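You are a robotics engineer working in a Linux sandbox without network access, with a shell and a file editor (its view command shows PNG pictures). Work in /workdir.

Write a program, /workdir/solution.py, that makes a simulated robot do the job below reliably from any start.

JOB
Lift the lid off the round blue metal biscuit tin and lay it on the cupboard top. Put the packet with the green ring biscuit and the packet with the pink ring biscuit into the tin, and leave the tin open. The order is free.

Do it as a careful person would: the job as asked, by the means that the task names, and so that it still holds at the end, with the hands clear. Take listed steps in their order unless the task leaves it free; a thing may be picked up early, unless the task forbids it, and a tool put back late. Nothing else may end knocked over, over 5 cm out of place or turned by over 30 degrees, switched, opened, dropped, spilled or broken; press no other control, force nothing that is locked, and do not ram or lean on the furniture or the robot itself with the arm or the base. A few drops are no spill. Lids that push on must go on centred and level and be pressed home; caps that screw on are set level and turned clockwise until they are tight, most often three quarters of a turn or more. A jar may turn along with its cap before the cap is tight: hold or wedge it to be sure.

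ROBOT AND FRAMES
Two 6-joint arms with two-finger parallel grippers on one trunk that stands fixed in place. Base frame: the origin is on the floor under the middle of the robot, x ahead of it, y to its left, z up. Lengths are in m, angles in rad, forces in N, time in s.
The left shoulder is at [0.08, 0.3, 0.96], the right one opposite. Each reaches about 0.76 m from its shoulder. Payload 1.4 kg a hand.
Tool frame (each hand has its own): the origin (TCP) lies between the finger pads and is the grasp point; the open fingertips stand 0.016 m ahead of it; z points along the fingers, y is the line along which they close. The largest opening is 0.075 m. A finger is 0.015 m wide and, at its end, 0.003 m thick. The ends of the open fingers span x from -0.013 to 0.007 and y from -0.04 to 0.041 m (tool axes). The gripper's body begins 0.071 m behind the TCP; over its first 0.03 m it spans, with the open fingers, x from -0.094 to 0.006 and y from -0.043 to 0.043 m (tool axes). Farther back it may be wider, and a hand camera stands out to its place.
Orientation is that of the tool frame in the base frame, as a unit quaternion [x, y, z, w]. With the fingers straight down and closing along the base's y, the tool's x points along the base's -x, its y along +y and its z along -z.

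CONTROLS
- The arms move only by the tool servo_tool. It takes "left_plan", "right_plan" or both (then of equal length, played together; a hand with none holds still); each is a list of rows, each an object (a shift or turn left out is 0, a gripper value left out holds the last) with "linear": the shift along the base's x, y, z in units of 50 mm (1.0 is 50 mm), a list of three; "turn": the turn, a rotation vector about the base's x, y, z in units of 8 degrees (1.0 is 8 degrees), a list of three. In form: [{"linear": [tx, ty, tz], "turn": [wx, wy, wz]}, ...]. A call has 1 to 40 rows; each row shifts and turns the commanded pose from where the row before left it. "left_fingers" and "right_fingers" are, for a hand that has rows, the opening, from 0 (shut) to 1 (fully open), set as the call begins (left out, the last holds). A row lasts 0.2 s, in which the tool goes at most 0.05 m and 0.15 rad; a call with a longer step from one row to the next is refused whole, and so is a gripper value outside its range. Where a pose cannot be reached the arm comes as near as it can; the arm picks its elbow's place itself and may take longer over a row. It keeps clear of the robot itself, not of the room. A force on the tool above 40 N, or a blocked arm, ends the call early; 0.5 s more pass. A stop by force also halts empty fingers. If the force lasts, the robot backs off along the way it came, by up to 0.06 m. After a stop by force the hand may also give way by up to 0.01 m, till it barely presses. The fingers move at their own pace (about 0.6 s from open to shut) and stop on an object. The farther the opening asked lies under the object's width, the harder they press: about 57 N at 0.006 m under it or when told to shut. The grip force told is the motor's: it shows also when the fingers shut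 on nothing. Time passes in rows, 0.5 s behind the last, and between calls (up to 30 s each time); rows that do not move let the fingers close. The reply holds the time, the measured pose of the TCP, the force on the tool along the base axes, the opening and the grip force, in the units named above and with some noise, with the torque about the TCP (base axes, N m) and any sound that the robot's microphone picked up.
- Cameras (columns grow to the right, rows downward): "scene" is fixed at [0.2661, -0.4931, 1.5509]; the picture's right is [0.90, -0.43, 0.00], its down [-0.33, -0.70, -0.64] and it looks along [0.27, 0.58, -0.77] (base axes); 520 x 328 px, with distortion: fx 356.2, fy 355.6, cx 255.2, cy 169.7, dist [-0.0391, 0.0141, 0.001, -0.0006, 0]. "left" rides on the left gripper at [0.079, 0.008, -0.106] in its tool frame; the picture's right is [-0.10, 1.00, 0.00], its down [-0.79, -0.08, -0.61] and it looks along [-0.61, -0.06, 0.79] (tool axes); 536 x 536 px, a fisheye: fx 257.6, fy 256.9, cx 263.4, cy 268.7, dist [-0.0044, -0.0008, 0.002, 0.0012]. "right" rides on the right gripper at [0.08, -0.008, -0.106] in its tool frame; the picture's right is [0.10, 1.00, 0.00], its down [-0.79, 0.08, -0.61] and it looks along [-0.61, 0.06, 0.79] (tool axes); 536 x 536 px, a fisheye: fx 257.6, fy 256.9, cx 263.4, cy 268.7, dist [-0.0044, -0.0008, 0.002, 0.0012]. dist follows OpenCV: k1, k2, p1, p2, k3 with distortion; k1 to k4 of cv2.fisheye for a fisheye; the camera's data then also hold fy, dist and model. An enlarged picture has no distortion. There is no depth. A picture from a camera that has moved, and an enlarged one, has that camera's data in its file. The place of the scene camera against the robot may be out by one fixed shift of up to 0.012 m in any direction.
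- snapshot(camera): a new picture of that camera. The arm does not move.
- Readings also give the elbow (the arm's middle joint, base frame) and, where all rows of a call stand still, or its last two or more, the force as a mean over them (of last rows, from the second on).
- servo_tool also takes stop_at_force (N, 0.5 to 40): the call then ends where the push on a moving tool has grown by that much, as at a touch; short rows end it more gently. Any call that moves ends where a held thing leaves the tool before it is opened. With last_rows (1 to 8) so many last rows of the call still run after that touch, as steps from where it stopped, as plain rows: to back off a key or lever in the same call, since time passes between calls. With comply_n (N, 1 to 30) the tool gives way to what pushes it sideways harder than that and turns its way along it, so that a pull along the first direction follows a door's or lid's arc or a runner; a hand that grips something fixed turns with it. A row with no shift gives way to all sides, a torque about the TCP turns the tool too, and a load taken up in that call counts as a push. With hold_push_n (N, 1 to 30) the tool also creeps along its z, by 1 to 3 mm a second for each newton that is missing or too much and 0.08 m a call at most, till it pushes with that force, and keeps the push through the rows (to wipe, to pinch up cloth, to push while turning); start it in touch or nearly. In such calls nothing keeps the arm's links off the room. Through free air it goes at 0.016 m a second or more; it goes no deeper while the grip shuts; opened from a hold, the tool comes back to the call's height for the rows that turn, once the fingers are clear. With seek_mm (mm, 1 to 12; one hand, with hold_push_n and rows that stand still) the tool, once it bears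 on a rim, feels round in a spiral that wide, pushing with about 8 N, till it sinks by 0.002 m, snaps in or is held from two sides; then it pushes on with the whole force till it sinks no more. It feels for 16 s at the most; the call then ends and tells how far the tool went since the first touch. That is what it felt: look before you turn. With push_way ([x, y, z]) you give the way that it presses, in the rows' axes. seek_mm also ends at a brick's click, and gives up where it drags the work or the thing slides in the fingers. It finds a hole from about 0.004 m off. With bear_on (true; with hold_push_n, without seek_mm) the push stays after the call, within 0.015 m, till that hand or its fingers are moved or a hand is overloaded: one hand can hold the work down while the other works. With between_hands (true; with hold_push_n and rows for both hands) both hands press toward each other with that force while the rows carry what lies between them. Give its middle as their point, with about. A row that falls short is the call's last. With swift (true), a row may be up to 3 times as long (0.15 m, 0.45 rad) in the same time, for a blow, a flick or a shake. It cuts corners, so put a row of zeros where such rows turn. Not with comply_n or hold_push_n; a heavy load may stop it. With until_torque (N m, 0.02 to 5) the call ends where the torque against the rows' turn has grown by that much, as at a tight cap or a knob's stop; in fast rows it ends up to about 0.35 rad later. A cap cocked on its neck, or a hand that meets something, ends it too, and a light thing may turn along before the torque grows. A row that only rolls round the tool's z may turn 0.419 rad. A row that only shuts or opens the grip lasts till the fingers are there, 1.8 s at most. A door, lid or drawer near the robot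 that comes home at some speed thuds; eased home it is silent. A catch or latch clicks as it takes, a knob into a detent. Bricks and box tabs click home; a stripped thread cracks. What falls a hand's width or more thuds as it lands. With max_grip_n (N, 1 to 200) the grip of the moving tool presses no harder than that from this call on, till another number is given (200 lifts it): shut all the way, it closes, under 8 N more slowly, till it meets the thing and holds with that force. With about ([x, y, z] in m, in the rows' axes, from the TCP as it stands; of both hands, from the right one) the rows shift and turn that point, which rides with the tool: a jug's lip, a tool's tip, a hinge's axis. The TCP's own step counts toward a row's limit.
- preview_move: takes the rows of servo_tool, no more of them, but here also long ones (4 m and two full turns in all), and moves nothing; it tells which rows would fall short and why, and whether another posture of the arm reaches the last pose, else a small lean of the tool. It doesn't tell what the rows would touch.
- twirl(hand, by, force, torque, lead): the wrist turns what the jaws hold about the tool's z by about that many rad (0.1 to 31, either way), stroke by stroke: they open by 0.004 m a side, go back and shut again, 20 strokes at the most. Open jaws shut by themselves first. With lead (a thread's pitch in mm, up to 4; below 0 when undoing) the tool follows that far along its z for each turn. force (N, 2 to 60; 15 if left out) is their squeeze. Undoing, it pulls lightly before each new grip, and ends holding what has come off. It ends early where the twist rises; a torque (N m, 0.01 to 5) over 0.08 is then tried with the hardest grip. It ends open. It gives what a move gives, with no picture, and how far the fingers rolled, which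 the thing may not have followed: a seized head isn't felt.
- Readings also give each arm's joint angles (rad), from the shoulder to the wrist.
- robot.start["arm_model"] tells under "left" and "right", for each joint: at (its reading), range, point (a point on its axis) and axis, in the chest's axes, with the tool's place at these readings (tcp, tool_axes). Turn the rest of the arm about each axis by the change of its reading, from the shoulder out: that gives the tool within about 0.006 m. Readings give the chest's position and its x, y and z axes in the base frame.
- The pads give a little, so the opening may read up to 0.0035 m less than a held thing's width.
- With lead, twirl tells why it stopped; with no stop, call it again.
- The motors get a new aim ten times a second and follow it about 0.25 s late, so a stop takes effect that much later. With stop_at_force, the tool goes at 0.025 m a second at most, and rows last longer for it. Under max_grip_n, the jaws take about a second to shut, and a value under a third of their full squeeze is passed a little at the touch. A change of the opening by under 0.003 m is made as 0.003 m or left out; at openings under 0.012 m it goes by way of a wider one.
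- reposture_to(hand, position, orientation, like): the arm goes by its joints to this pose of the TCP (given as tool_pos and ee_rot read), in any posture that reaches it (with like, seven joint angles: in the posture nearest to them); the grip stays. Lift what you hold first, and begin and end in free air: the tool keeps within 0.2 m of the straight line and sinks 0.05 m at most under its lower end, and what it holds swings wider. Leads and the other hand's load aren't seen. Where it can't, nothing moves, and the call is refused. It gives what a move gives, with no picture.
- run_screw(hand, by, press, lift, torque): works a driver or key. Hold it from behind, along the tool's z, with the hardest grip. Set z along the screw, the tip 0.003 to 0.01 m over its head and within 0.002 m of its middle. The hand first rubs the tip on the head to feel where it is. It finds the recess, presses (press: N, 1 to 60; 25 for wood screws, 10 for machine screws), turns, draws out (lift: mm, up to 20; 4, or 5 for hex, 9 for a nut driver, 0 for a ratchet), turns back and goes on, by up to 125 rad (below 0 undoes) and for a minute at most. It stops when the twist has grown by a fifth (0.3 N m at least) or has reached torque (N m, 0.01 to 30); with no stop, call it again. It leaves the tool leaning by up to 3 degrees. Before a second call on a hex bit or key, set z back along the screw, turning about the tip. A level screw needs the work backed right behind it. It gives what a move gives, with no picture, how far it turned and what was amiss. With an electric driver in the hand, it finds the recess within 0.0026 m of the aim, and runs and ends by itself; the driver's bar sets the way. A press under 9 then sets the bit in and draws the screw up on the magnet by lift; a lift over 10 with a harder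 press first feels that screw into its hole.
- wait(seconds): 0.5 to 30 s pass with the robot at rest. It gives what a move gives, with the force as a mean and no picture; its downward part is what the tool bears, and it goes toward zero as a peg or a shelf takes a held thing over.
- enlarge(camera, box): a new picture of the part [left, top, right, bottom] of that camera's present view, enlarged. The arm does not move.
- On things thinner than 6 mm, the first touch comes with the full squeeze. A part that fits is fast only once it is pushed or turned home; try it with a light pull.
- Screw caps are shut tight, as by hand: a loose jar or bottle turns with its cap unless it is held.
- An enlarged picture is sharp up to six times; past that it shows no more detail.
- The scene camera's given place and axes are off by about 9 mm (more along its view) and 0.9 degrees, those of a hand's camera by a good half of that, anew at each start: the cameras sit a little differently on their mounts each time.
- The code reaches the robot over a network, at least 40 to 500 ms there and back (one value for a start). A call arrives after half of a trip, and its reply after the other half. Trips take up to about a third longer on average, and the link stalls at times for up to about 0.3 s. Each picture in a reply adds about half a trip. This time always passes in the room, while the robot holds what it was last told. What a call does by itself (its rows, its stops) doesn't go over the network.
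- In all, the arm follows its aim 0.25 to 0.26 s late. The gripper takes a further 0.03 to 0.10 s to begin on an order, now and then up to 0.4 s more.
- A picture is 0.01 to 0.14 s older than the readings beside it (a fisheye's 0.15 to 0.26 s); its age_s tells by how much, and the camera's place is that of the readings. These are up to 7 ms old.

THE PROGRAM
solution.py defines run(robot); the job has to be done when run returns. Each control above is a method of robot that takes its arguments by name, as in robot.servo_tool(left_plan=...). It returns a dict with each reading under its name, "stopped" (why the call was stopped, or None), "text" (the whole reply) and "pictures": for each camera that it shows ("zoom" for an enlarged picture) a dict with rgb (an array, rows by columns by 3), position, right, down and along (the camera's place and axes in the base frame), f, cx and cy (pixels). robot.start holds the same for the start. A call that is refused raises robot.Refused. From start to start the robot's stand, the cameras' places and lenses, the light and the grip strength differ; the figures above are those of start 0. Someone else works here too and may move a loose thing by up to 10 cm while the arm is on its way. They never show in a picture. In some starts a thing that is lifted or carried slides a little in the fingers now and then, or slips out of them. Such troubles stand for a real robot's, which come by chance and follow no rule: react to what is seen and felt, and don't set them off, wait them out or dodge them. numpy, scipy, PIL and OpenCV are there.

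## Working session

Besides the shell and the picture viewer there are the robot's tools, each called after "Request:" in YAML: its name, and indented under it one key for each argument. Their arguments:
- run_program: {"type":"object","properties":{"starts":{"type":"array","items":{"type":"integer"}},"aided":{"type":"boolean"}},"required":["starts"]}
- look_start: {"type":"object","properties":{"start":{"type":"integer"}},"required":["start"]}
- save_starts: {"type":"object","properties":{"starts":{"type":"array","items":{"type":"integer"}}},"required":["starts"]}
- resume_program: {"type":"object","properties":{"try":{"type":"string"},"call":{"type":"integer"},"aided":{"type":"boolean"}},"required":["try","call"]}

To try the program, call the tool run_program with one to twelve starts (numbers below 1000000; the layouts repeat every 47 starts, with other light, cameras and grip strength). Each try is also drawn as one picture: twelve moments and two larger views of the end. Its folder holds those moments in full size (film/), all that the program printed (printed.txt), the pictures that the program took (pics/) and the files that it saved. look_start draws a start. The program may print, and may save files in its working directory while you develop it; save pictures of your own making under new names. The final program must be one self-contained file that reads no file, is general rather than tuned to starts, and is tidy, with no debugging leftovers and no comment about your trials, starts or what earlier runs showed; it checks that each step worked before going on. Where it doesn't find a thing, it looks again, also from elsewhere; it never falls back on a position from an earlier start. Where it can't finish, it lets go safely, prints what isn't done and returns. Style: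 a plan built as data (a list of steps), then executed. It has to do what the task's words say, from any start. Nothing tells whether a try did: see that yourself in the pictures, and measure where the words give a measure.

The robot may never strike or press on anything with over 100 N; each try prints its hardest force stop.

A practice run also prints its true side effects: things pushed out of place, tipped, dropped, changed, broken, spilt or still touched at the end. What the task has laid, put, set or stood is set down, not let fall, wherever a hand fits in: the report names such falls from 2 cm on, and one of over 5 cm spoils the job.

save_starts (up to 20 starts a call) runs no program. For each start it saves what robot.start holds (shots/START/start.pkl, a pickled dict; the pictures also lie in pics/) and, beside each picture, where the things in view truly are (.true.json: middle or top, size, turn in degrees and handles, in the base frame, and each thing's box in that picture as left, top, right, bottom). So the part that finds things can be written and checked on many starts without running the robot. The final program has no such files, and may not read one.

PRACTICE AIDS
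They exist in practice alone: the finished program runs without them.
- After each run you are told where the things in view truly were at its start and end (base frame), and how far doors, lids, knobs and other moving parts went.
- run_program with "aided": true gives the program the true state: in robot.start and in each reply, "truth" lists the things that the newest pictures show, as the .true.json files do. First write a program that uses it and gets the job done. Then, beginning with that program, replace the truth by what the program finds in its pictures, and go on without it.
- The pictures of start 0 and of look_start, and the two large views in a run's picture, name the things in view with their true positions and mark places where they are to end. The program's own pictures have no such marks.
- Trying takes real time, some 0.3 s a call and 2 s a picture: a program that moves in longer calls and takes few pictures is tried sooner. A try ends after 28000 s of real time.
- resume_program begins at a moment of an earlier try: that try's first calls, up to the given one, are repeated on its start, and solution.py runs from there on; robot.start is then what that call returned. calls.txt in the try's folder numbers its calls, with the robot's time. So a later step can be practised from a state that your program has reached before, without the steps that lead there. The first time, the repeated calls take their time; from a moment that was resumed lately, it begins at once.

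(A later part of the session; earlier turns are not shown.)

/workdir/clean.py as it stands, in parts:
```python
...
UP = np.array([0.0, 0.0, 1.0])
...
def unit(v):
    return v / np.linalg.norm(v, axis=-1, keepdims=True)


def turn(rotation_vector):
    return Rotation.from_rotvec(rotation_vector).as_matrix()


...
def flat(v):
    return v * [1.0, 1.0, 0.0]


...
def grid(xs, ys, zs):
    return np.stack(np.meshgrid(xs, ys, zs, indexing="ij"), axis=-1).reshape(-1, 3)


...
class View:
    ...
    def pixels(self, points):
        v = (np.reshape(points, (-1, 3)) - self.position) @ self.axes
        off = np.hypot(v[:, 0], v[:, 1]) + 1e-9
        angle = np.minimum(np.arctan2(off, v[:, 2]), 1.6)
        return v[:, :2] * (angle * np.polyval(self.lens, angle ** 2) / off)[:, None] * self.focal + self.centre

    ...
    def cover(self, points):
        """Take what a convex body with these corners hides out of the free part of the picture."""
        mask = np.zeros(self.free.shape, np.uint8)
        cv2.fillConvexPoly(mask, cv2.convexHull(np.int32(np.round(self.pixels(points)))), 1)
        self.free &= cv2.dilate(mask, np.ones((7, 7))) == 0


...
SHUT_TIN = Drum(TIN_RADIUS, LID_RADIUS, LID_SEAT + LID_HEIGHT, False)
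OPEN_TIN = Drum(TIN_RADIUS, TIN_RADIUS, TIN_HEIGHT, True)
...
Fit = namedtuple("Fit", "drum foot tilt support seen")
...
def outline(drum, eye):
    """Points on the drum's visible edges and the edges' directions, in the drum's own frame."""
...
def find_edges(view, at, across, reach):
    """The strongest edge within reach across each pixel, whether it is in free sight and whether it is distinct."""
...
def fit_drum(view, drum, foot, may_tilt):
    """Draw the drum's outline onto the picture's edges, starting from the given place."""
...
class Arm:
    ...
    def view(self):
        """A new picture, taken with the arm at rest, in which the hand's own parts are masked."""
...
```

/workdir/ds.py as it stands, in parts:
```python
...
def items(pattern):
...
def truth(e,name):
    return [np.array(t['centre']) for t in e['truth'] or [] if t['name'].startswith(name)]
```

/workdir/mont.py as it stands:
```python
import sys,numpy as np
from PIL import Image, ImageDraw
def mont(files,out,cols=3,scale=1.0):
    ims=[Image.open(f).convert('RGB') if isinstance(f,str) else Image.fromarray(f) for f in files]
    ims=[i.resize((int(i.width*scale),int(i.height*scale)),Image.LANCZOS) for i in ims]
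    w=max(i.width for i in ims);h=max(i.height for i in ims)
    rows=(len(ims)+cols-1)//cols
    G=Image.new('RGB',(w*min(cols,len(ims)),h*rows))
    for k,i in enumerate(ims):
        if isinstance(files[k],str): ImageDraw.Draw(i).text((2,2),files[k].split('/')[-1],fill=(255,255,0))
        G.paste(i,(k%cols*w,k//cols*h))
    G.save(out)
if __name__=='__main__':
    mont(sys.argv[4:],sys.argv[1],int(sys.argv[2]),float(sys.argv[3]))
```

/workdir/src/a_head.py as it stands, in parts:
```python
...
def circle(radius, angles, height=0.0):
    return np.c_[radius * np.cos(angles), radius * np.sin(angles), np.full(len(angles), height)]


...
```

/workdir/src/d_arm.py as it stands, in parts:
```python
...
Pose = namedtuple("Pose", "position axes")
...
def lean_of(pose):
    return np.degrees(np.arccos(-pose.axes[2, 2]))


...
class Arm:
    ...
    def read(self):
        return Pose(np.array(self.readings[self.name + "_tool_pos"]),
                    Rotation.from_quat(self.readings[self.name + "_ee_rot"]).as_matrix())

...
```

Request:
run_program:
  starts: [15,17,18,19,20,21,22,23,24,25,26,27]
  aided: true

```text
start 15: the program ran to its end; ended at 60 s after 35 calls; force stops 0; side effects: none; picture: runs/019_start15/film.png
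truly, at the start (base frame, m): biscuit tin middle [0.68, -0.05, 0.842], turned 0.0 degrees; sample packet middle [0.57, 0.08, 0.809], turned 0.0 degrees; sample packet middle [0.535, -0.01, 0.809], turned 0.0 degrees; four-ring packet middle [0.6, -0.23, 0.807], turned 0.0 degrees; lid middle [0.68, -0.05, 0.888], turned 0.0 degrees
truly, at the end (base frame, m): biscuit tin middle [0.68, -0.05, 0.842], turned 0.0 degrees; sample packet middle [0.57, 0.08, 0.809], turned 0.0 degrees; sample packet middle [0.535, -0.01, 0.809], turned 0.0 degrees; four-ring packet middle [0.6, -0.23, 0.807], turned 0.0 degrees; lid middle [0.68, -0.05, 0.888], turned 0.0 degrees
Could not lift the lid off the tin: the lid is not where it was
Could not lift the lid off the tin: the lid is not where it was
Could not lift the lid off the tin: the lid is not where it was
Could not lift the lid off the tin: the lid is not where it was
Could not lift the lid off the tin: the lid is not where it was
Not done: lift the lid off the tin
Not done: lay the lid on the cupboard top
Not done: pick up the pink packet
Not done: put the pink packet into the tin
Not done: pick up the green packet
Not done: put the green packet into the tin

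start 17: the program ran to its end; ended at 159 s after 77 calls; force stops 0; side effects: none; picture: runs/019_start17/film.png
truly, at the start (base frame, m): biscuit tin middle [0.68, 0.0, 0.842], turned 0.0 degrees; sample packet middle [0.57, 0.13, 0.809], turned 0.0 degrees; sample packet middle [0.535, 0.04, 0.809], turned 0.0 degrees; four-ring packet middle [0.6, -0.18, 0.807], turned 0.0 degrees; lid middle [0.68, 0.0, 0.888], turned 0.0 degrees
truly, at the end (base frame, m): biscuit tin middle [0.688, 0.003, 0.842], turned 1.0 degrees; sample packet middle [0.694, 0.018, 0.815]; sample packet middle [0.69, -0.046, 0.814]; four-ring packet middle [0.6, -0.18, 0.807], turned 0.0 degrees; lid middle [0.693, 0.293, 0.817], turned 25.0 degrees
truly, parts that move: left stock cupboard door turns from 0 (shut) to 108 (open) degrees: 0 at the start, 0 to 0 on the way, 0 at the end; right stock cupboard door turns from 0 (shut) to 108 (open) degrees: 0 at the start, 0 to 0 on the way, 0 at the end
Could not pick up the pink packet: the packet or the tin is not where it was

start 18: the program ran to its end; ended at 153 s after 69 calls; force stops 0; side effects: none; picture: runs/019_start18/film.png
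truly, at the start (base frame, m): biscuit tin middle [0.68, -0.05, 0.842], turned 0.0 degrees; sample packet middle [0.57, 0.08, 0.809], turned 0.0 degrees; sample packet middle [0.535, -0.01, 0.809], turned 0.0 degrees; four-ring packet middle [0.6, -0.23, 0.807], turned 0.0 degrees; lid middle [0.68, -0.05, 0.888], turned 0.0 degrees
truly, at the end (base frame, m): biscuit tin middle [0.71, -0.091, 0.842], turned 1.0 degrees; sample packet middle [0.716, -0.1, 0.814]; sample packet middle [0.698, -0.043, 0.814]; four-ring packet middle [0.6, -0.23, 0.807], turned 0.0 degrees; lid middle [0.69, 0.243, 0.817], turned 20.0 degrees
truly, parts that move: right stock cupboard door turns from 0 (shut) to 108 (open) degrees: 0 at the start, 0 to 0 on the way, 0 at the end; left stock cupboard door turns from 0 (shut) to 108 (open) degrees: 0 at the start, 0 to 0 on the way, 0 at the end

start 19: the program ran to its end; ended at 283 s after 191 calls; force stops 0; side effects: tin was pushed out of place; picture: runs/019_start19/film.png
truly, at the start (base frame, m): biscuit tin middle [0.68, 0.05, 0.842], turned 0.0 degrees; sample packet middle [0.57, 0.18, 0.809], turned 0.0 degrees; sample packet middle [0.535, 0.09, 0.809], turned 0.0 degrees; four-ring packet middle [0.6, -0.13, 0.807], turned 0.0 degrees; lid middle [0.68, 0.05, 0.888], turned 0.0 degrees
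truly, at the end (base frame, m): biscuit tin middle [0.707, 0.007, 0.842], turned 4.0 degrees; sample packet middle [0.699, -0.01, 0.815]; sample packet middle [0.539, 0.091, 0.81]; four-ring packet middle [0.6, -0.13, 0.807], turned 0.0 degrees; lid middle [0.687, 0.349, 0.817], turned 28.0 degrees
truly, parts that move: left stock cupboard door turns from 0 (shut) to 108 (open) degrees: 0 at the start, 0 to 0 on the way, 0 at the end; right stock cupboard door turns from 0 (shut) to 108 (open) degrees: 0 at the start, 0 to 0 on the way, 0 at the end
Could not pick up the pink packet: the packet or the tin is not where it was
Could not pick up the pink packet: the tin is out of reach
Could not pick up the pink packet: the packet or the tin is not where it was
Could not put the pink packet into the tin: the tin is not where it was
Could not put the pink packet into the tin: the tin is not where it was
Could not put the pink packet into the tin: the tin is not where it was
Could not put the pink packet into the tin: the tin is not where it was
Could not put the pink packet into the tin: the tin is not where it was
Could not pick up the green packet: the packet or the tin is not where it was
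Could not put the green packet into the tin: the tin is not where it was
Could not put the green packet into the tin: the tin is not where it was
Could not put the green packet into the tin: the tin is not where it was
Could not put the green packet into the tin: the tin is not where it was
Not done: pick up the pink packet
Not done: put the pink packet into the tin

start 20: the program ran to its end; ended at 166 s after 80 calls; force stops 0; side effects: none; picture: runs/019_start20/film.png
truly, at the start (base frame, m): biscuit tin middle [0.68, 0.0, 0.842], turned 0.0 degrees; sample packet middle [0.57, 0.13, 0.809], turned 0.0 degrees; sample packet middle [0.535, 0.04, 0.809], turned 0.0 degrees; four-ring packet middle [0.6, -0.18, 0.807], turned 0.0 degrees; lid middle [0.68, 0.0, 0.888], turned 0.0 degrees
truly, at the end (base frame, m): biscuit tin middle [0.677, 0.01, 0.842], turned 1.0 degrees; sample packet middle [0.694, 0.016, 0.815]; sample packet middle [0.657, -0.033, 0.814]; four-ring packet middle [0.6, -0.18, 0.807], turned 0.0 degrees; lid middle [0.688, 0.3, 0.817], turned 25.0 degrees
truly, parts that move: left stock cupboard door turns from 0 (shut) to 108 (open) degrees: 0 at the start, 0 to 0 on the way, 0 at the end; right stock cupboard door turns from 0 (shut) to 108 (open) degrees: 0 at the start, 0 to 0 on the way, 0 at the end
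Could not pick up the pink packet: the packet or the tin is not where it was

start 21: the program ran to its end; ended at 150 s after 78 calls; force stops 0; side effects: none; picture: runs/019_start21/film.png
truly, at the start (base frame, m): biscuit tin middle [0.68, -0.05, 0.842], turned 0.0 degrees; sample packet middle [0.57, 0.08, 0.809], turned 0.0 degrees; sample packet middle [0.535, -0.01, 0.809], turned 0.0 degrees; four-ring packet middle [0.6, -0.23, 0.807], turned 0.0 degrees; lid middle [0.68, -0.05, 0.888], turned 0.0 degrees
truly, at the end (base frame, m): biscuit tin middle [0.671, -0.049, 0.842], turned 0.0 degrees; sample packet middle [0.676, -0.065, 0.814]; sample packet middle [0.654, -0.007, 0.814]; four-ring packet middle [0.6, -0.23, 0.807], turned 0.0 degrees; lid middle [0.691, 0.251, 0.817], turned 24.0 degrees
truly, parts that move: left stock cupboard door turns from 0 (shut) to 108 (open) degrees: 0 at the start, 0 to 0 on the way, 0 at the end; right stock cupboard door turns from 0 (shut) to 108 (open) degrees: 0 at the start, 0 to 0 on the way, 0 at the end

start 22: the program ran to its end; ended at 168 s after 119 calls; force stops 0; side effects: none; picture: runs/019_start22/film.png
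truly, at the start (base frame, m): biscuit tin middle [0.68, 0.05, 0.842], turned 0.0 degrees; sample packet middle [0.57, 0.18, 0.809], turned 0.0 degrees; sample packet middle [0.535, 0.09, 0.809], turned 0.0 degrees; four-ring packet middle [0.6, -0.13, 0.807], turned 0.0 degrees; lid middle [0.68, 0.05, 0.888], turned 0.0 degrees
truly, at the end (base frame, m): biscuit tin middle [0.676, 0.052, 0.842], turned 0.0 degrees; sample packet middle [0.681, 0.061, 0.817]; sample packet middle [0.659, 0.013, 0.814]; four-ring packet middle [0.6, -0.13, 0.807], turned 0.0 degrees; lid middle [0.719, 0.33, 0.817], turned 25.0 degrees
truly, parts that move: right stock cupboard door turns from 0 (shut) to 108 (open) degrees: 0 at the start, 0 to 0 on the way, 0 at the end; left stock cupboard door turns from 0 (shut) to 108 (open) degrees: 0 at the start, 0 to 0 on the way, 0 at the end
Could not lift the lid off the tin: the lid is not where it was
Could not lift the lid off the tin: the lid is not where it was
Could not lift the lid off the tin: the lid is not where it was
Could not lift the lid off the tin: the lid is not where it was
Could not put the pink packet into the tin: the tin is not where it was
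Could not put the pink packet into the tin: the tin is not where it was
Could not put the pink packet into the tin: the tin is not where it was
Could not put the green packet into the tin: the tin is not where it was

start 23: the program ran to its end; ended at 149 s after 69 calls; force stops 0; side effects: none; picture: runs/019_start23/film.png
truly, at the start (base frame, m): biscuit tin middle [0.68, 0.0, 0.842], turned 0.0 degrees; sample packet middle [0.57, 0.13, 0.809], turned 0.0 degrees; sample packet middle [0.535, 0.04, 0.809], turned 0.0 degrees; four-ring packet middle [0.6, -0.18, 0.807], turned 0.0 degrees; lid middle [0.68, 0.0, 0.888], turned 0.0 degrees
truly, at the end (base frame, m): biscuit tin middle [0.673, 0.008, 0.842], turned -1.0 degrees; sample packet middle [0.681, 0.021, 0.815]; sample packet middle [0.656, -0.036, 0.814]; four-ring packet middle [0.6, -0.18, 0.807], turned 0.0 degrees; lid middle [0.673, 0.306, 0.817], turned 27.0 degrees
truly, parts that move: left stock cupboard door turns from 0 (shut) to 108 (open) degrees: 0 at the start, 0 to 0 on the way, 0 at the end; right stock cupboard door turns from 0 (shut) to 108 (open) degrees: 0 at the start, 0 to 0 on the way, 0 at the end
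Could not lift the lid off the tin: the lid is not where it was

start 24: the program ran to its end; ended at 121 s after 76 calls; force stops 0; side effects: none; picture: runs/019_start24/film.png
truly, at the start (base frame, m): biscuit tin middle [0.68, 0.05, 0.842], turned 0.0 degrees; sample packet middle [0.57, 0.18, 0.809], turned 0.0 degrees; sample packet middle [0.535, 0.09, 0.809], turned 0.0 degrees; four-ring packet middle [0.6, -0.13, 0.807], turned 0.0 degrees; lid middle [0.68, 0.05, 0.888], turned 0.0 degrees
truly, at the end (base frame, m): biscuit tin middle [0.673, 0.051, 0.842], turned 0.0 degrees; sample packet middle [0.685, 0.061, 0.816]; sample packet middle [0.654, 0.018, 0.814]; four-ring packet middle [0.6, -0.13, 0.807], turned 0.0 degrees; lid middle [0.707, 0.336, 0.817], turned 26.0 degrees
truly, parts that move: right stock cupboard door turns from 0 (shut) to 108 (open) degrees: 0 at the start, 0 to 0 on the way, 0 at the end; left stock cupboard door turns from 0 (shut) to 108 (open) degrees: 0 at the start, 0 to 0 on the way, 0 at the end
Could not lift the lid off the tin: the lid is not where it was

start 25: the program ran to its end; ended at 142 s after 86 calls; force stops 0; side effects: none; picture: runs/019_start25/film.png
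truly, at the start (base frame, m): biscuit tin middle [0.68, 0.0, 0.842], turned 0.0 degrees; sample packet middle [0.57, 0.13, 0.809], turned 0.0 degrees; sample packet middle [0.535, 0.04, 0.809], turned 0.0 degrees; four-ring packet middle [0.6, -0.18, 0.807], turned 0.0 degrees; lid middle [0.68, 0.0, 0.888], turned 0.0 degrees
truly, at the end (base frame, m): biscuit tin middle [0.674, 0.007, 0.842], turned -1.0 degrees; sample packet middle [0.684, 0.033, 0.816]; sample packet middle [0.672, -0.021, 0.814]; four-ring packet middle [0.6, -0.18, 0.807], turned 0.0 degrees; lid middle [0.694, 0.299, 0.817], turned 26.0 degrees
truly, parts that move: right stock cupboard door turns from 0 (shut) to 108 (open) degrees: 0 at the start, 0 to 0 on the way, 0 at the end; left stock cupboard door turns from 0 (shut) to 108 (open) degrees: 0 at the start, 0 to 0 on the way, 0 at the end
Could not lift the lid off the tin: the lid is not where it was
Could not put the pink packet into the tin: the tin is not where it was
Could not put the green packet into the tin: the tin is not where it was

start 26: the program ran to its end; ended at 114 s after 64 calls; force stops 0; side effects: none; picture: runs/019_start26/film.png
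truly, at the start (base frame, m): biscuit tin middle [0.68, 0.05, 0.842], turned 0.0 degrees; sample packet middle [0.57, 0.18, 0.809], turned 0.0 degrees; sample packet middle [0.535, 0.09, 0.809], turned 0.0 degrees; four-ring packet middle [0.6, -0.13, 0.807], turned 0.0 degrees; lid middle [0.68, 0.05, 0.888], turned 0.0 degrees
truly, at the end (base frame, m): biscuit tin middle [0.675, 0.053, 0.842], turned 1.0 degrees; sample packet middle [0.682, 0.064, 0.816]; sample packet middle [0.662, 0.012, 0.814]; four-ring packet middle [0.6, -0.13, 0.807], turned 0.0 degrees; lid middle [0.683, 0.348, 0.817], turned 27.0 degrees
truly, parts that move: left stock cupboard door turns from 0 (shut) to 108 (open) degrees: 0 at the start, 0 to 0 on the way, 0 at the end; right stock cupboard door turns from 0 (shut) to 108 (open) degrees: 0 at the start, 0 to 0 on the way, 0 at the end

start 27: the program ran to its end; ended at 168 s after 87 calls; force stops 0; side effects: none; picture: runs/019_start27/film.png
truly, at the start (base frame, m): biscuit tin middle [0.68, 0.0, 0.842], turned 0.0 degrees; sample packet middle [0.57, 0.13, 0.809], turned 0.0 degrees; sample packet middle [0.535, 0.04, 0.809], turned 0.0 degrees; four-ring packet middle [0.6, -0.18, 0.807], turned 0.0 degrees; lid middle [0.68, 0.0, 0.888], turned 0.0 degrees
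truly, at the end (base frame, m): biscuit tin middle [0.67, -0.002, 0.842], turned 2.0 degrees; sample packet middle [0.679, -0.01, 0.814]; sample packet middle [0.654, 0.043, 0.814]; four-ring packet middle [0.6, -0.18, 0.807], turned 0.0 degrees; lid middle [0.7, 0.289, 0.817], turned 25.0 degrees
truly, parts that move: right stock cupboard door turns from 0 (shut) to 108 (open) degrees: 0 at the start, 0 to 0 on the way, 0 at the end; left stock cupboard door turns from 0 (shut) to 108 (open) degrees: 0 at the start, 0 to 0 on the way, 0 at the end
Could not pick up the green packet: it is not in the fingers
```

```bash
cd /workdir && for s in 15 22; do echo == $s; head -32 runs/019_start$s/log.txt | sed -E 's/array//g; s/ F \[[^]]*\]//; s/(0\.[0-9]{3})[0-9]/\1/g; s/ +/ /g' | grep -v "^ pic"| cut -c1-120 | sed -n 3,19p; done; P=runs/019_start15/pics; Q=runs/019_start22/pics; python3 mont.py /tmp/m.png 4 0.75 $(ls $P/*.png | grep -v 000_ | head -4) $(ls $Q/*.png | grep -v 000_ | head -4)
```

```text
== 15
 calib True [-3.6314 2.0628 -2.0333]
#4 t7 l take_lid/search to [0.53 0.2 1.06] lean 30 err [ 0.1 1.6 -1.8] deg [-0.1 0. 0.2] w 0.075
 fit shut [ 0.664 -0.049 0.781] [3.1 0.3 0. ] sup 1.00 seen 1.00
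 fit lid [ 0.649 -0.034 0.838] [-13. -11.7 0. ] sup 0.57 seen 1.00
 LOOK {} ok tin [ 0.667 -0.073 0.797] shut tilt [-2.9 -0.9 0. ] lid None {'green': ([0.567 , 0.067]), 'pink': ([ 0.524, 
#6 t11 l take_lid/search to [ 0.547 -0.000 0.977] lean 42 err [-0.5 -0.5 4.1] deg [-0.7 0. 0.2] w 0.075
 fit shut [ 0.682 -0.067 0.803 ] [ 0.8 -0.6 0. ] sup 1.00 seen 0.97
 fit open [ 0.682 -0.067 0.805 ] [ 0.2 -2.1 0. ] sup 0.81 seen 0.97
 fit shut [ 0.682 -0.067 0.803 ] [ 0.8 -0.6 0. ] sup 1.00 seen 0.97
 LOOK {} ok tin [ 0.679 -0.072 0.802] shut tilt [-3.9 -0.8 0. ] lid None {'green': ([0.577, 0.066]), 'pink': ([ 0.536, -
#8 t14 l take_lid to [ 0.675 -0.069 0.944] lean 67 err [1. 0.9 2.1] deg [-0. -0.4 0. ] w 0.054
 fit shut [ 0.693 -0.055 0.805] [0. 0. 0.] sup 0.75 seen 0.67
 LOOK {'close': True} ok tin [ 0.693 -0.055 0.805] shut tilt [-3.9 -0.8 0. ] lid None {}
#10 t18 l take_lid/search to [0.53 0.2 1.06] lean 30 err [ 0.3 -2.6 -4.1] deg [ 0. 0.1 -0. ] w 0.054
 fit shut [ 0.665 -0.076 0.800] [-0.7 0.4 0. ] sup 1.00 seen 1.00
 fit open [ 0.665 -0.075 0.803] [-1.6 -1.1 0. ] sup 0.87 seen 1.00
 fit lid [ 0.667 -0.078 0.814 ] [-7.3 -4.9 0. ] sup 0.58 seen 1.00
== 22
 calib True [-7.6508 -0.291 8.962 ]
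#4 t7 l take_lid/search to [0.53 0.2 1.06] lean 30 err [-1.2 2.4 -1.9] deg [0.6 0.2 0.4] w 0.075
 fit shut [0.712 0.031 0.839] [-4.8 -4.5 0. ] sup 1.00 seen 0.87
 LOOK {} ok tin [0.680 0.065 0.804] shut tilt [3.7 5.3 0. ] lid None {'green': ([0.563, 0.191]), 'pink': ([0.532, 0.099]
#6 t10 l take_lid/search to [0.549 0.115 0.984] lean 42 err [ 1.1 1. -3.2] deg [ 0.2 0. -0.1] w 0.075
 fit shut [0.668 0.059 0.800] [-0.3 1.2 0. ] sup 1.00 seen 1.00
 fit open [0.668 0.059 0.802] [-0.9 -0.1 0. ] sup 0.79 seen 1.00
 fit shut [0.668 0.059 0.800] [-0.3 1.2 0. ] sup 1.00 seen 1.00
 LOOK {} ok tin [0.675 0.060 0.804] shut tilt [4.4 4.3 0. ] lid None {'green': ([0.561, 0.188]), 'pink': ([0.528, 0.097]
#8 t13 l take_lid to [0.670 0.062 0.947] lean 50 err [-0.6 -0.3 1.9] deg [0.1 0.2 0. ] w 0.055
 LOOK {'close': True} NONE tin [0.675 0.060 0.804] shut tilt [4.4 4.3 0. ] lid None 
#10 t15 l take_lid/search to [0.53 0.2 1.06] lean 30 err [ 2.1 -1.4 -2.8] deg [-0.1 -0.3 0. ] w 0.055
 fit shut [0.682 0.072 0.801] [ 0.4 -0. 0. ] sup 1.00 seen 0.96
 fit open [0.681 0.072 0.805] [-0.1 -1.7 0. ] sup 0.79 seen 0.97
 fit shut [0.682 0.072 0.801] [ 0.4 -0. 0. ] sup 1.00 seen 0.96
 LOOK {} ok tin [0.681 0.069 0.802] shut tilt [4. 4.3 0. ] lid None {'green': ([0.564, 0.195]), 'pink': ([0.533, 0.102])
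#12 t17 l take_lid/search to [0.550 0.117 0.982] lean 42 err [0.4 0.5 0.6] deg [-0.2 0.1 -0.1] w 0.055
```

View /tmp/m.png

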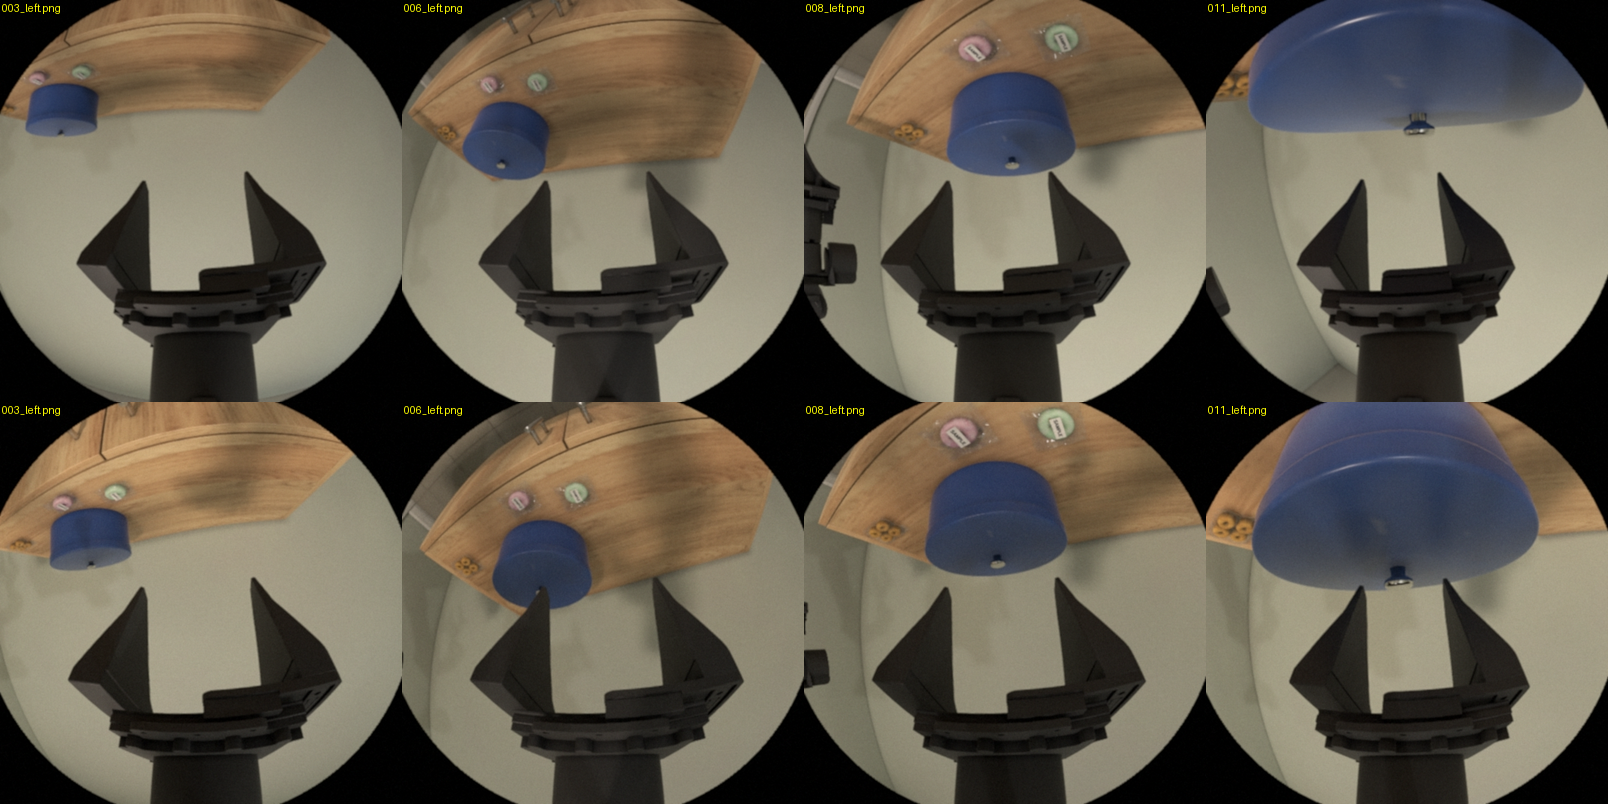

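```bash
cd /workdir && cat > t_close.py <<'E'
from ds import *
from clean import *
import re
from multiprocessing import Pool
def fit2(view, drum, foot, st, sz, reaches=(16,10,5,3)):
    def lie(state): return turn(np.r_[state[3:], 0.0])
    def place(points, state): return view.pixels(points @ lie(state).T + state[:3])
    def misfit(state, points, edges, across):
        off = np.sum((place(points, state) - edges) * across, axis=1)
        return np.r_[off, state[3:] / st, (state[2] - foot[2]) / sz]
    state = np.r_[foot, 0.0, 0.0]
    for reach in reaches:
        points, ways = outline(drum, (view.position - state[:3]) @ lie(state))
        at = place(points, state)
        across = unit(place(points + 1e-3 * ways, state) - at + 1e-12)[:, ::-1] * [1, -1]
        edges, seen, distinct = find_edges(view, at, across, reach)
        good = seen & distinct
        if good.sum() < 25: return Fit(drum, foot, np.zeros(3), 0.0, 0.0)
        result = least_squares(misfit, state, args=(points[good], edges[good], across[good]), loss="soft_l1" if reach > 5 else "cauchy", x_scale=0.01)
        state = result.x
    return Fit(drum, state[:3], np.r_[state[3:], 0.0], np.sum(np.abs(result.fun[:-3]) < 1.5) / seen.sum(), seen.mean())
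def cases(pat):
    out=[]
    byrun={}
    for e in items(pat): byrun.setdefault(e['file'].split('/')[1],{})[e['n']]=e
    for run,E in byrun.items():
        tin=None
        for l in open('runs/%s/log.txt'%run):
            m=re.match(r'  pic (\d+)',l)
            if m: n=int(m.group(1))
            m=re.match(r"  LOOK (\{.*?\}) (\w+) tin \[(.*?)\] (\w+)",l)
            if m:
                if 'close' in m.group(1) and n in E: out.append((E[n],tin,m.group(4)=='shut'))
                tin=np.array(m.group(3).split(),float)
    return out
def one(c):
    e,tin,shut=c; v=view(e)
    if 'put_in' in e['who']: v.cover(e['tool'][0]+0.045*unit(grid([-1,0,1],[-1,0,1],[-1.,.01,1.])))
    d=SHUT_TIN if shut else OPEN_TIN
    out=unit(flat(tin-[0.06,0.3 if e['name']=='left' else -0.3,0])); B=np.array([out,[-out[1],out[0],0],UP])
    R=[]
    for f in (fit_drum(v,d,tin,False),fit2(v,d,tin,0.05,0.02),fit2(v,d,tin,0.05,0.02,(24,16,10,5,3))):
        top=f.foot+turn(f.tilt)@[0,0,0.09]-0.09*UP
        R.append(np.r_[B@(top-tin)*1000,np.degrees(B@f.tilt)[:2],f.support,f.seen])
    return e['file'],e['who'].split('/')[0],np.array(R)
if __name__=='__main__':
    R=Pool(2).map(one,cases(sys.argv[1])); pickle.dump(R,open('/tmp/C.pkl','wb'))
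    np.set_printoptions(precision=2)
    for who in ('take_lid','take_packet','put_in_tin'):
        A=np.array([r[2] for r in R if r[1]==who]); print(who,len(A))
        for k in range(A.shape[1]): print('  v',k,'mean',A[:,k].mean(0),'sd',A[:,k,:5].std(0),'sup<.6/.8/.9',[(A[:,k,5]<x).sum().item() for x in (.6,.8,.9)])
E
python3 t_close.py '01[4589]_*'
```

```text
take_lid 43
  v 0 mean [2.09 3.1  3.03 0.   0.   0.76 0.64] sd [2.67 8.81 3.54 0.   0.  ] sup<.6/.8/.9 [6, 12, 34]
  v 1 mean [ 0.38  2.46  2.73  0.14 -0.63  0.82  0.63] sd [2.26 7.12 3.34 0.53 0.53] sup<.6/.8/.9 [4, 4, 20]
  v 2 mean [ 0.79  2.34  4.01  0.13 -0.82  0.86  0.66] sd [3.09 7.07 6.18 0.56 0.88] sup<.6/.8/.9 [2, 2, 21]
take_packet 69
  v 0 mean [-0.73  0.02  1.27  0.    0.    0.91  0.64] sd [6.27 7.99 2.99 0.   0.  ] sup<.6/.8/.9 [5, 10, 13]
  v 1 mean [-0.59  0.74  0.74 -0.26  0.52  0.92  0.64] sd [4.61 5.13 3.11 2.27 2.01] sup<.6/.8/.9 [6, 8, 9]
  v 2 mean [-2.34  0.38  0.76 -0.44  1.11  0.9   0.64] sd [14.02  7.93  9.88  3.41  5.44] sup<.6/.8/.9 [8, 11, 14]
put_in_tin 72
  v 0 mean [0.75 0.26 2.19 0.   0.   0.75 0.61] sd [3.31 5.88 3.4  0.   0.  ] sup<.6/.8/.9 [13, 22, 45]
  v 1 mean [ 1.06 -0.34  2.17 -0.29 -0.73  0.82  0.62] sd [3.37 6.47 2.66 1.34 2.81] sup<.6/.8/.9 [12, 13, 22]
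  v 2 mean [ 0.8  -0.56  3.04 -0.4  -0.98  0.86  0.64] sd [4.9  7.83 3.87 1.9  4.32] sup<.6/.8/.9 [9, 9, 20]
```

```bash
cd /workdir && python3 - <<'E'
s=open('t_close.py').read()
s=s.replace("for f in (fit_drum(v,d,tin,False),fit2(v,d,tin,0.05,0.02),fit2(v,d,tin,0.05,0.02,(24,16,10,5,3))):",
"""seeds=[tin+k*B[1]+0.002*UP for k in (0,-.01,.01,-.02,.02)]
    key=lambda f:f.support*f.seen
    f0=max((fit_drum(v,d,s,False) for s in seeds),key=key)
    for f in (f0,max((fit2(v,d,s,0.05,0.02) for s in seeds),key=key),fit2(v,d,f0.foot,0.05,0.02,(10,5,3))):""")
s+='''
    for r in R:
        if r[2][2,5]<0.8 or r[2][0,5]<0.6 or abs(r[2][2,3:5]).max()>3: print(r[0][5:],r[1],r[2][0],r[2][2])
'''
open('t_close.py','w').write(s)
E
time python3 t_close.py '01[4589]_*'
```

```text
take_lid 43
  v 0 mean [2.6  2.32 4.28 0.   0.   0.78 0.69] sd [2.79 9.38 5.02 0.   0.  ] sup<.6/.8/.9 [6, 10, 33]
  v 1 mean [ 0.58  2.    3.42  0.04 -0.67  0.83  0.66] sd [2.33 7.46 3.86 0.93 0.74] sup<.6/.8/.9 [4, 4, 20]
  v 2 mean [ 0.85  1.98  4.23  0.02 -0.79  0.85  0.68] sd [2.93 7.44 5.78 0.86 0.78] sup<.6/.8/.9 [3, 3, 20]
take_packet 69
  v 0 mean [-0.32 -0.54  1.07  0.    0.    0.91  0.65] sd [7.02 9.8  3.66 0.   0.  ] sup<.6/.8/.9 [5, 10, 13]
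  v 1 mean [-0.45 -0.33  0.6  -0.16  0.66  0.94  0.65] sd [5.97 7.74 3.13 1.77 2.6 ] sup<.6/.8/.9 [5, 7, 7]
  v 2 mean [ 0.13 -0.59  0.63 -0.    0.2   0.94  0.65] sd [ 8.32 10.    3.98  0.67  0.75] sup<.6/.8/.9 [5, 5, 6]
put_in_tin 72
  v 0 mean [ 2.03 -1.72  2.56  0.    0.    0.78  0.64] sd [4.52 7.53 3.9  0.   0.  ] sup<.6/.8/.9 [11, 20, 43]
  v 1 mean [ 3.88 -2.06  2.31 -0.03  0.06  0.86  0.65] sd [15.95 11.76  5.09  1.39  4.05] sup<.6/.8/.9 [9, 10, 19]
  v 2 mean [ 1.61 -1.71  2.79 -0.09 -0.21  0.86  0.63] sd [4.78 7.8  4.1  1.01 1.67] sup<.6/.8/.9 [8, 9, 19]
015_start1/pics/037_left.png take_packet [-21.07  13.13   6.36   0.     0.     0.4    0.65] [-21.23  13.45   5.67  -0.3    1.21   0.54   0.64]
018_start6/pics/045_right.png take_packet [ 27.53  24.27 -15.69   0.     0.     0.23   0.58] [ 46.07  28.81 -18.58  -2.27   0.58   0.34   0.59]
019_start17/pics/036_left.png take_packet [-19.36 -44.3    9.86   0.     0.     0.47   0.62] [-15.85 -43.46   4.07  -0.46   3.94   0.54   0.6 ]
019_start18/pics/068_right.png take_packet [-4.51  2.32  0.26  0.    0.    0.88  0.49] [ 0.25 -3.37 -7.61  4.35  1.36  0.84  0.49]
019_start19/pics/035_left.png take_packet [-28.39  11.01  10.46   0.     0.     0.38   0.78] [-26.99   9.31   9.44  -0.35   1.32   0.48   0.69]
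019_start19/pics/100_left.png put_in_tin [ 21.23 -15.34  11.12   0.     0.     0.17   0.71] [ 13.17 -11.17  15.23  -0.2   -3.81   0.31   0.69]
019_start19/pics/107_left.png put_in_tin [20.57 -7.36 20.48  0.    0.    0.26  0.73] [22.88 -9.48 20.48  0.13  4.71  0.66  0.77]
019_start19/pics/114_left.png put_in_tin [ 12.18 -11.14  -5.31   0.     0.     0.22   0.68] [  9.91 -10.79  -3.98  -0.69  -3.61   0.31   0.67]
019_start19/pics/123_left.png put_in_tin [  4.34 -11.42   4.44   0.     0.     0.59   0.66] [  5.17 -10.68   3.72  -0.98   0.45   0.97   0.66]
019_start19/pics/130_left.png put_in_tin [ 11.36 -11.    -3.76   0.     0.     0.23   0.68] [  9.81 -11.11  -1.61  -0.27  -2.86   0.29   0.67]
019_start19/pics/202_left.png put_in_tin [  2.78 -20.34  -3.28   0.     0.     0.12   0.66] [  2.78 -20.34  -3.28   0.     0.     0.     0.  ]
019_start19/pics/210_left.png put_in_tin [  7.09 -14.16   7.99   0.     0.     0.53   0.66] [  2.68 -17.04  10.98  -1.2   -0.07   0.97   0.65]
019_start20/pics/037_left.png take_packet [-21.44  29.2   10.63   0.     0.     0.29   0.78] [-26.01  30.92   8.87  -1.02   1.48   0.42   0.8 ]
019_start22/pics/011_left.png take_lid [ 7.55 -9.64 21.83  0.    0.    0.18  0.77] [11.03 -3.34 28.81 -0.24 -4.21  0.82  0.76]
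019_start22/pics/018_left.png take_lid [  7.07 -12.73  18.03   0.     0.     0.15   0.77] [  6.17 -10.41  17.41  -4.2   -0.24   0.18   0.77]
019_start22/pics/025_left.png take_lid [0. 0. 2. 0. 0. 0. 0.] [0. 0. 2. 0. 0. 0. 0.]
019_start22/pics/032_left.png take_lid [11.15 -5.67 17.98  0.    0.    0.43  0.8 ] [ 7.74 -4.87 17.01 -0.44 -2.96  0.88  0.77]
019_start22/pics/074_left.png put_in_tin [  0.3  -23.73   6.02   0.     0.     0.19   0.58] [ -0.65 -23.5    7.87  -1.81  -4.47   0.24   0.56]
019_start22/pics/081_left.png put_in_tin [-3.61 15.88  1.38  0.    0.    0.2   0.47] [-3.22 15.07  0.31  0.27  1.74  0.19  0.48]
019_start22/pics/088_left.png put_in_tin [-4.59  8.05 -1.32  0.    0.    0.23  0.5 ] [-12.71  14.71   2.7   -4.45 -10.27   0.31   0.46]
019_start22/pics/122_left.png put_in_tin [ -7.   -10.86  -1.62   0.     0.     0.16   0.47] [-16.63 -21.5    1.66   6.41  -3.28   0.23   0.44]
019_start24/pics/011_left.png take_lid [ 9.24 -3.57 16.19  0.    0.    0.54  0.77] [ 5.77 -2.94 15.06 -0.13 -2.56  0.9   0.76]
019_start25/pics/011_left.png take_lid [ 4.1  -9.24 11.53  0.    0.    0.17  0.73] [ 5.12 -6.86 16.43 -0.38 -2.39  0.2   0.77]
real	0m32.267s
user	1m1.763s
sys	0m0.615s
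```

```bash
cd /workdir && cat > t_ov.py <<'E'
from t_close import *
from mont import mont
def draw(im,v,drum,foot,tilt,col):
    R=turn(tilt); p,_=outline(drum,(v.position-foot)@R)
    for u in v.pixels(p@R.T+foot): cv2.circle(im,(int(round(u[0])),int(round(u[1]))),1,col,-1)
if __name__=='__main__':
  ims=[]
  for e,tin,shut in cases('019_*'):
    if any(k in e['file'] for k in ('22/pics/011','22/pics/025','22/pics/074','24/pics/011','19/pics/100','19/pics/123')):
        v=view(e); im=np.array(Image.open(e['file']).convert('RGB')); d=SHUT_TIN if shut else OPEN_TIN
        draw(im,v,d,tin,np.zeros(3),(255,255,0)); ims.append(im[:330]); print(e['file'],e['cam'].get('age_s'))
  mont(ims,'/tmp/m.png',3,1)
E
python3 t_ov.py; python3 - <<'E'
from ds import *
for run in ('019_start19','019_start22','019_start25','019_start24','019_start26'):
    print(run)
    for e in items(run):
        P=[p for p in truth(e,'samp') if p[2]>0.87]
        if P: print('  ',e['n'],e['who'][:10],e['tool'][0],'lean %.0f'%S.lean_of(S.Pose(*e['tool'])),np.round((P[0]-e['tool'][0])*1000))
E
```

```text
runs/019_start19/pics/100_left.png 0.174
runs/019_start19/pics/123_left.png 0.197
runs/019_start22/pics/011_left.png 0.213
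runs/019_start22/pics/025_left.png 0.219
runs/019_start22/pics/074_left.png 0.198
runs/019_start24/pics/011_left.png 0.235
019_start19
   77 take_packe [0.517 0.091 0.924] lean 37 [ 15.   1. -15.]
   79 search/loo [0.585 0.066 0.984] lean 43 [ 15.  -1. -14.]
   81 put_in_tin [ 0.694 -0.004  0.936] lean 60 [ 10.   7. -34.]
   83 recover/st [ 0.695 -0.004  0.957] lean 62 [ 12.   6. -17.]
   85 search/loo [0.587 0.064 0.982] lean 42 [ 16.  -2. -10.]
   87 put_in_tin [ 0.69  -0.003  0.92 ] lean 59 [ 10.   6. -23.]
   89 recover/st [ 0.691 -0.003  0.955] lean 61 [  8.   6. -24.]
   91 search/loo [0.585 0.064 0.972] lean 42 [  9.   0. -19.]
   93 put_in_tin [ 0.692 -0.003  0.927] lean 60 [ 13.   6. -20.]
   95 recover/st [ 0.689 -0.003  0.943] lean 60 [ 13.   6. -22.]
   97 search/loo [0.583 0.065 0.977] lean 42 [ 12.   0. -19.]
   101 put_in_tin [ 0.695 -0.005  0.945] lean 62 [ 17.   4. -19.]
   103 recover/st [ 0.695 -0.006  0.945] lean 62 [ 16.   5. -20.]
   105 search/loo [0.582 0.065 0.984] lean 42 [ 15.  -1. -17.]
   107 put_in_tin [ 0.695 -0.003  0.94 ] lean 61 [ 13.   5. -26.]
   109 recover/st [ 0.695 -0.003  0.953] lean 61 [ 14.   4. -21.]
   137 take_packe [0.517 0.087 0.925] lean 37 [ 19.   0. -11.]
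   154 take_packe [0.553 0.182 0.923] lean 37 [14.  0. -8.]
   156 search/loo [0.584 0.07  0.985] lean 42 [15.  2. -8.]
   158 put_in_tin [ 0.685 -0.004  0.924] lean 58 [ 12.   7. -16.]
   160 recover/st [ 0.685 -0.005  0.949] lean 59 [ 12.   7. -14.]
   162 search/loo [0.579 0.063 0.986] lean 42 [ 13.  -1. -10.]
   164 put_in_tin [ 0.688 -0.002  0.931] lean 59 [ 11.   7. -17.]
   166 recover/st [ 0.689 -0.002  0.97 ] lean 61 [ 10.   7. -11.]
   168 search/loo [0.581 0.066 0.984] lean 42 [16. -2. -2.]
   170 put_in_tin [ 0.689 -0.002  0.922] lean 59 [  4.  10. -30.]
   172 recover/st [ 0.688 -0.001  0.939] lean 60 [  8.   7. -20.]
   174 search/loo [0.576 0.067 0.969] lean 41 [  7.   2. -14.]
   176 search/loo [0.532 0.198 1.069] lean 31 [  4.  -2. -12.]
   178 put_in_tin [0.697 0.001 0.937] lean 61 [ 13.   7. -11.]
   180 recover/st [0.697 0.    0.946] lean 62 [ 11.   8. -14.]
   182 search/loo [0.584 0.07  0.977] lean 42 [ 13.   0. -10.]
   184 put_in_tin [ 0.69  -0.004  0.938] lean 59 [ 10.   7. -12.]
019_start22
   57 take_packe [0.522 0.099 0.925] lean 37 [ 11.  -9. -14.]
   59 search/loo [0.545 0.11  0.977] lean 41 [ 10. -13. -14.]
   61 put_in_tin [0.664 0.051 0.94 ] lean 49 [  1.  -5. -36.]
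   63 recover/st [0.664 0.052 0.954] lean 49 [  7.  -9. -18.]
   65 search/loo [0.549 0.113 0.987] lean 42 [ 11. -14. -14.]
   67 put_in_tin [0.66  0.05  0.936] lean 48 [ -6.  -3. -47.]
   69 recover/st [0.658 0.05  0.942] lean 48 [  4.  -7. -20.]
   71 search/loo [0.549 0.11  0.982] lean 42 [  7. -12. -16.]
   73 put_in_tin [0.66  0.051 0.93 ] lean 48 [  5.  -7. -26.]
   75 recover/st [0.66  0.052 0.951] lean 49 [  6.  -9. -17.]
   79 search/loo [0.55  0.112 0.986] lean 42 [ 10. -13. -15.]
   83 put_in_tin [0.662 0.052 0.933] lean 48 [  7.  -8. -16.]
   98 take_packe [0.557 0.194 0.924] lean 37 [ 10. -11.  -8.]
   100 search/loo [0.549 0.114 0.982] lean 42 [  9. -10. -10.]
   102 put_in_tin [0.672 0.081 0.937] lean 47 [ -7.  -7. -43.]
   106 recover/st [0.672 0.083 0.95 ] lean 49 [  6. -12. -12.]
   108 search/loo [0.546 0.112 0.985] lean 42 [ 11. -10.  -9.]
   112 put_in_tin [0.674 0.08  0.943] lean 48 [  2. -11. -11.]
019_start25
   41 take_packe [0.524 0.053 0.923] lean 37 [  7. -11. -11.]
   43 search/loo [0.55  0.07  0.979] lean 41 [  6. -14. -11.]
   45 put_in_tin [0.66  0.001 0.933] lean 52 [  6. -10. -10.]
   47 recover/st [0.659 0.002 0.951] lean 53 [  5. -10. -14.]
   49 search/loo [0.552 0.073 0.982] lean 42 [  6. -15. -13.]
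   51 put_in_tin [0.659 0.003 0.929] lean 52 [  7. -11. -11.]
   66 take_packe [0.558 0.147 0.92 ] lean 37 [  8. -12.  -6.]
   68 search/loo [0.55  0.072 0.979] lean 42 [  8. -10.  -6.]
   70 put_in_tin [0.672 0.034 0.926] lean 51 [  6. -13.  -5.]
   72 recover/st [0.674 0.034 0.96 ] lean 53 [  3. -13.  -7.]
   76 search/loo [0.551 0.07  0.982] lean 42 [  7. -11.  -6.]
   78 put_in_tin [0.672 0.034 0.926] lean 52 [  5. -14.  -6.]
019_start24
   41 take_packe [0.515 0.082 0.925] lean 38 [ 17.   7. -12.]
   43 search/loo [0.536 0.093 0.982] lean 42 [ 17.   4. -12.]
   47 put_in_tin [0.651 0.031 0.936] lean 47 [ 16.   9. -13.]
   63 take_packe [0.553 0.175 0.925] lean 38 [14.  6. -8.]
   65 search/loo [0.543 0.098 0.983] lean 42 [16.  7. -9.]
   69 put_in_tin [0.659 0.065 0.916] lean 45 [ 13.   6. -10.]
019_start26
   34 take_packe [0.524 0.088 0.923] lean 37 [  7.   1. -11.]
   36 search/loo [0.546 0.095 0.98 ] lean 42 [  7.  -0. -12.]
   38 put_in_tin [0.66  0.036 0.934] lean 49 [  8.   4. -13.]
   53 take_packe [0.561 0.182 0.922] lean 38 [10.  0. -6.]
   55 search/loo [0.546 0.101 0.98 ] lean 42 [12.  2. -6.]
   57 put_in_tin [0.672 0.064 0.935] lean 49 [ 9. -1. -7.]
```

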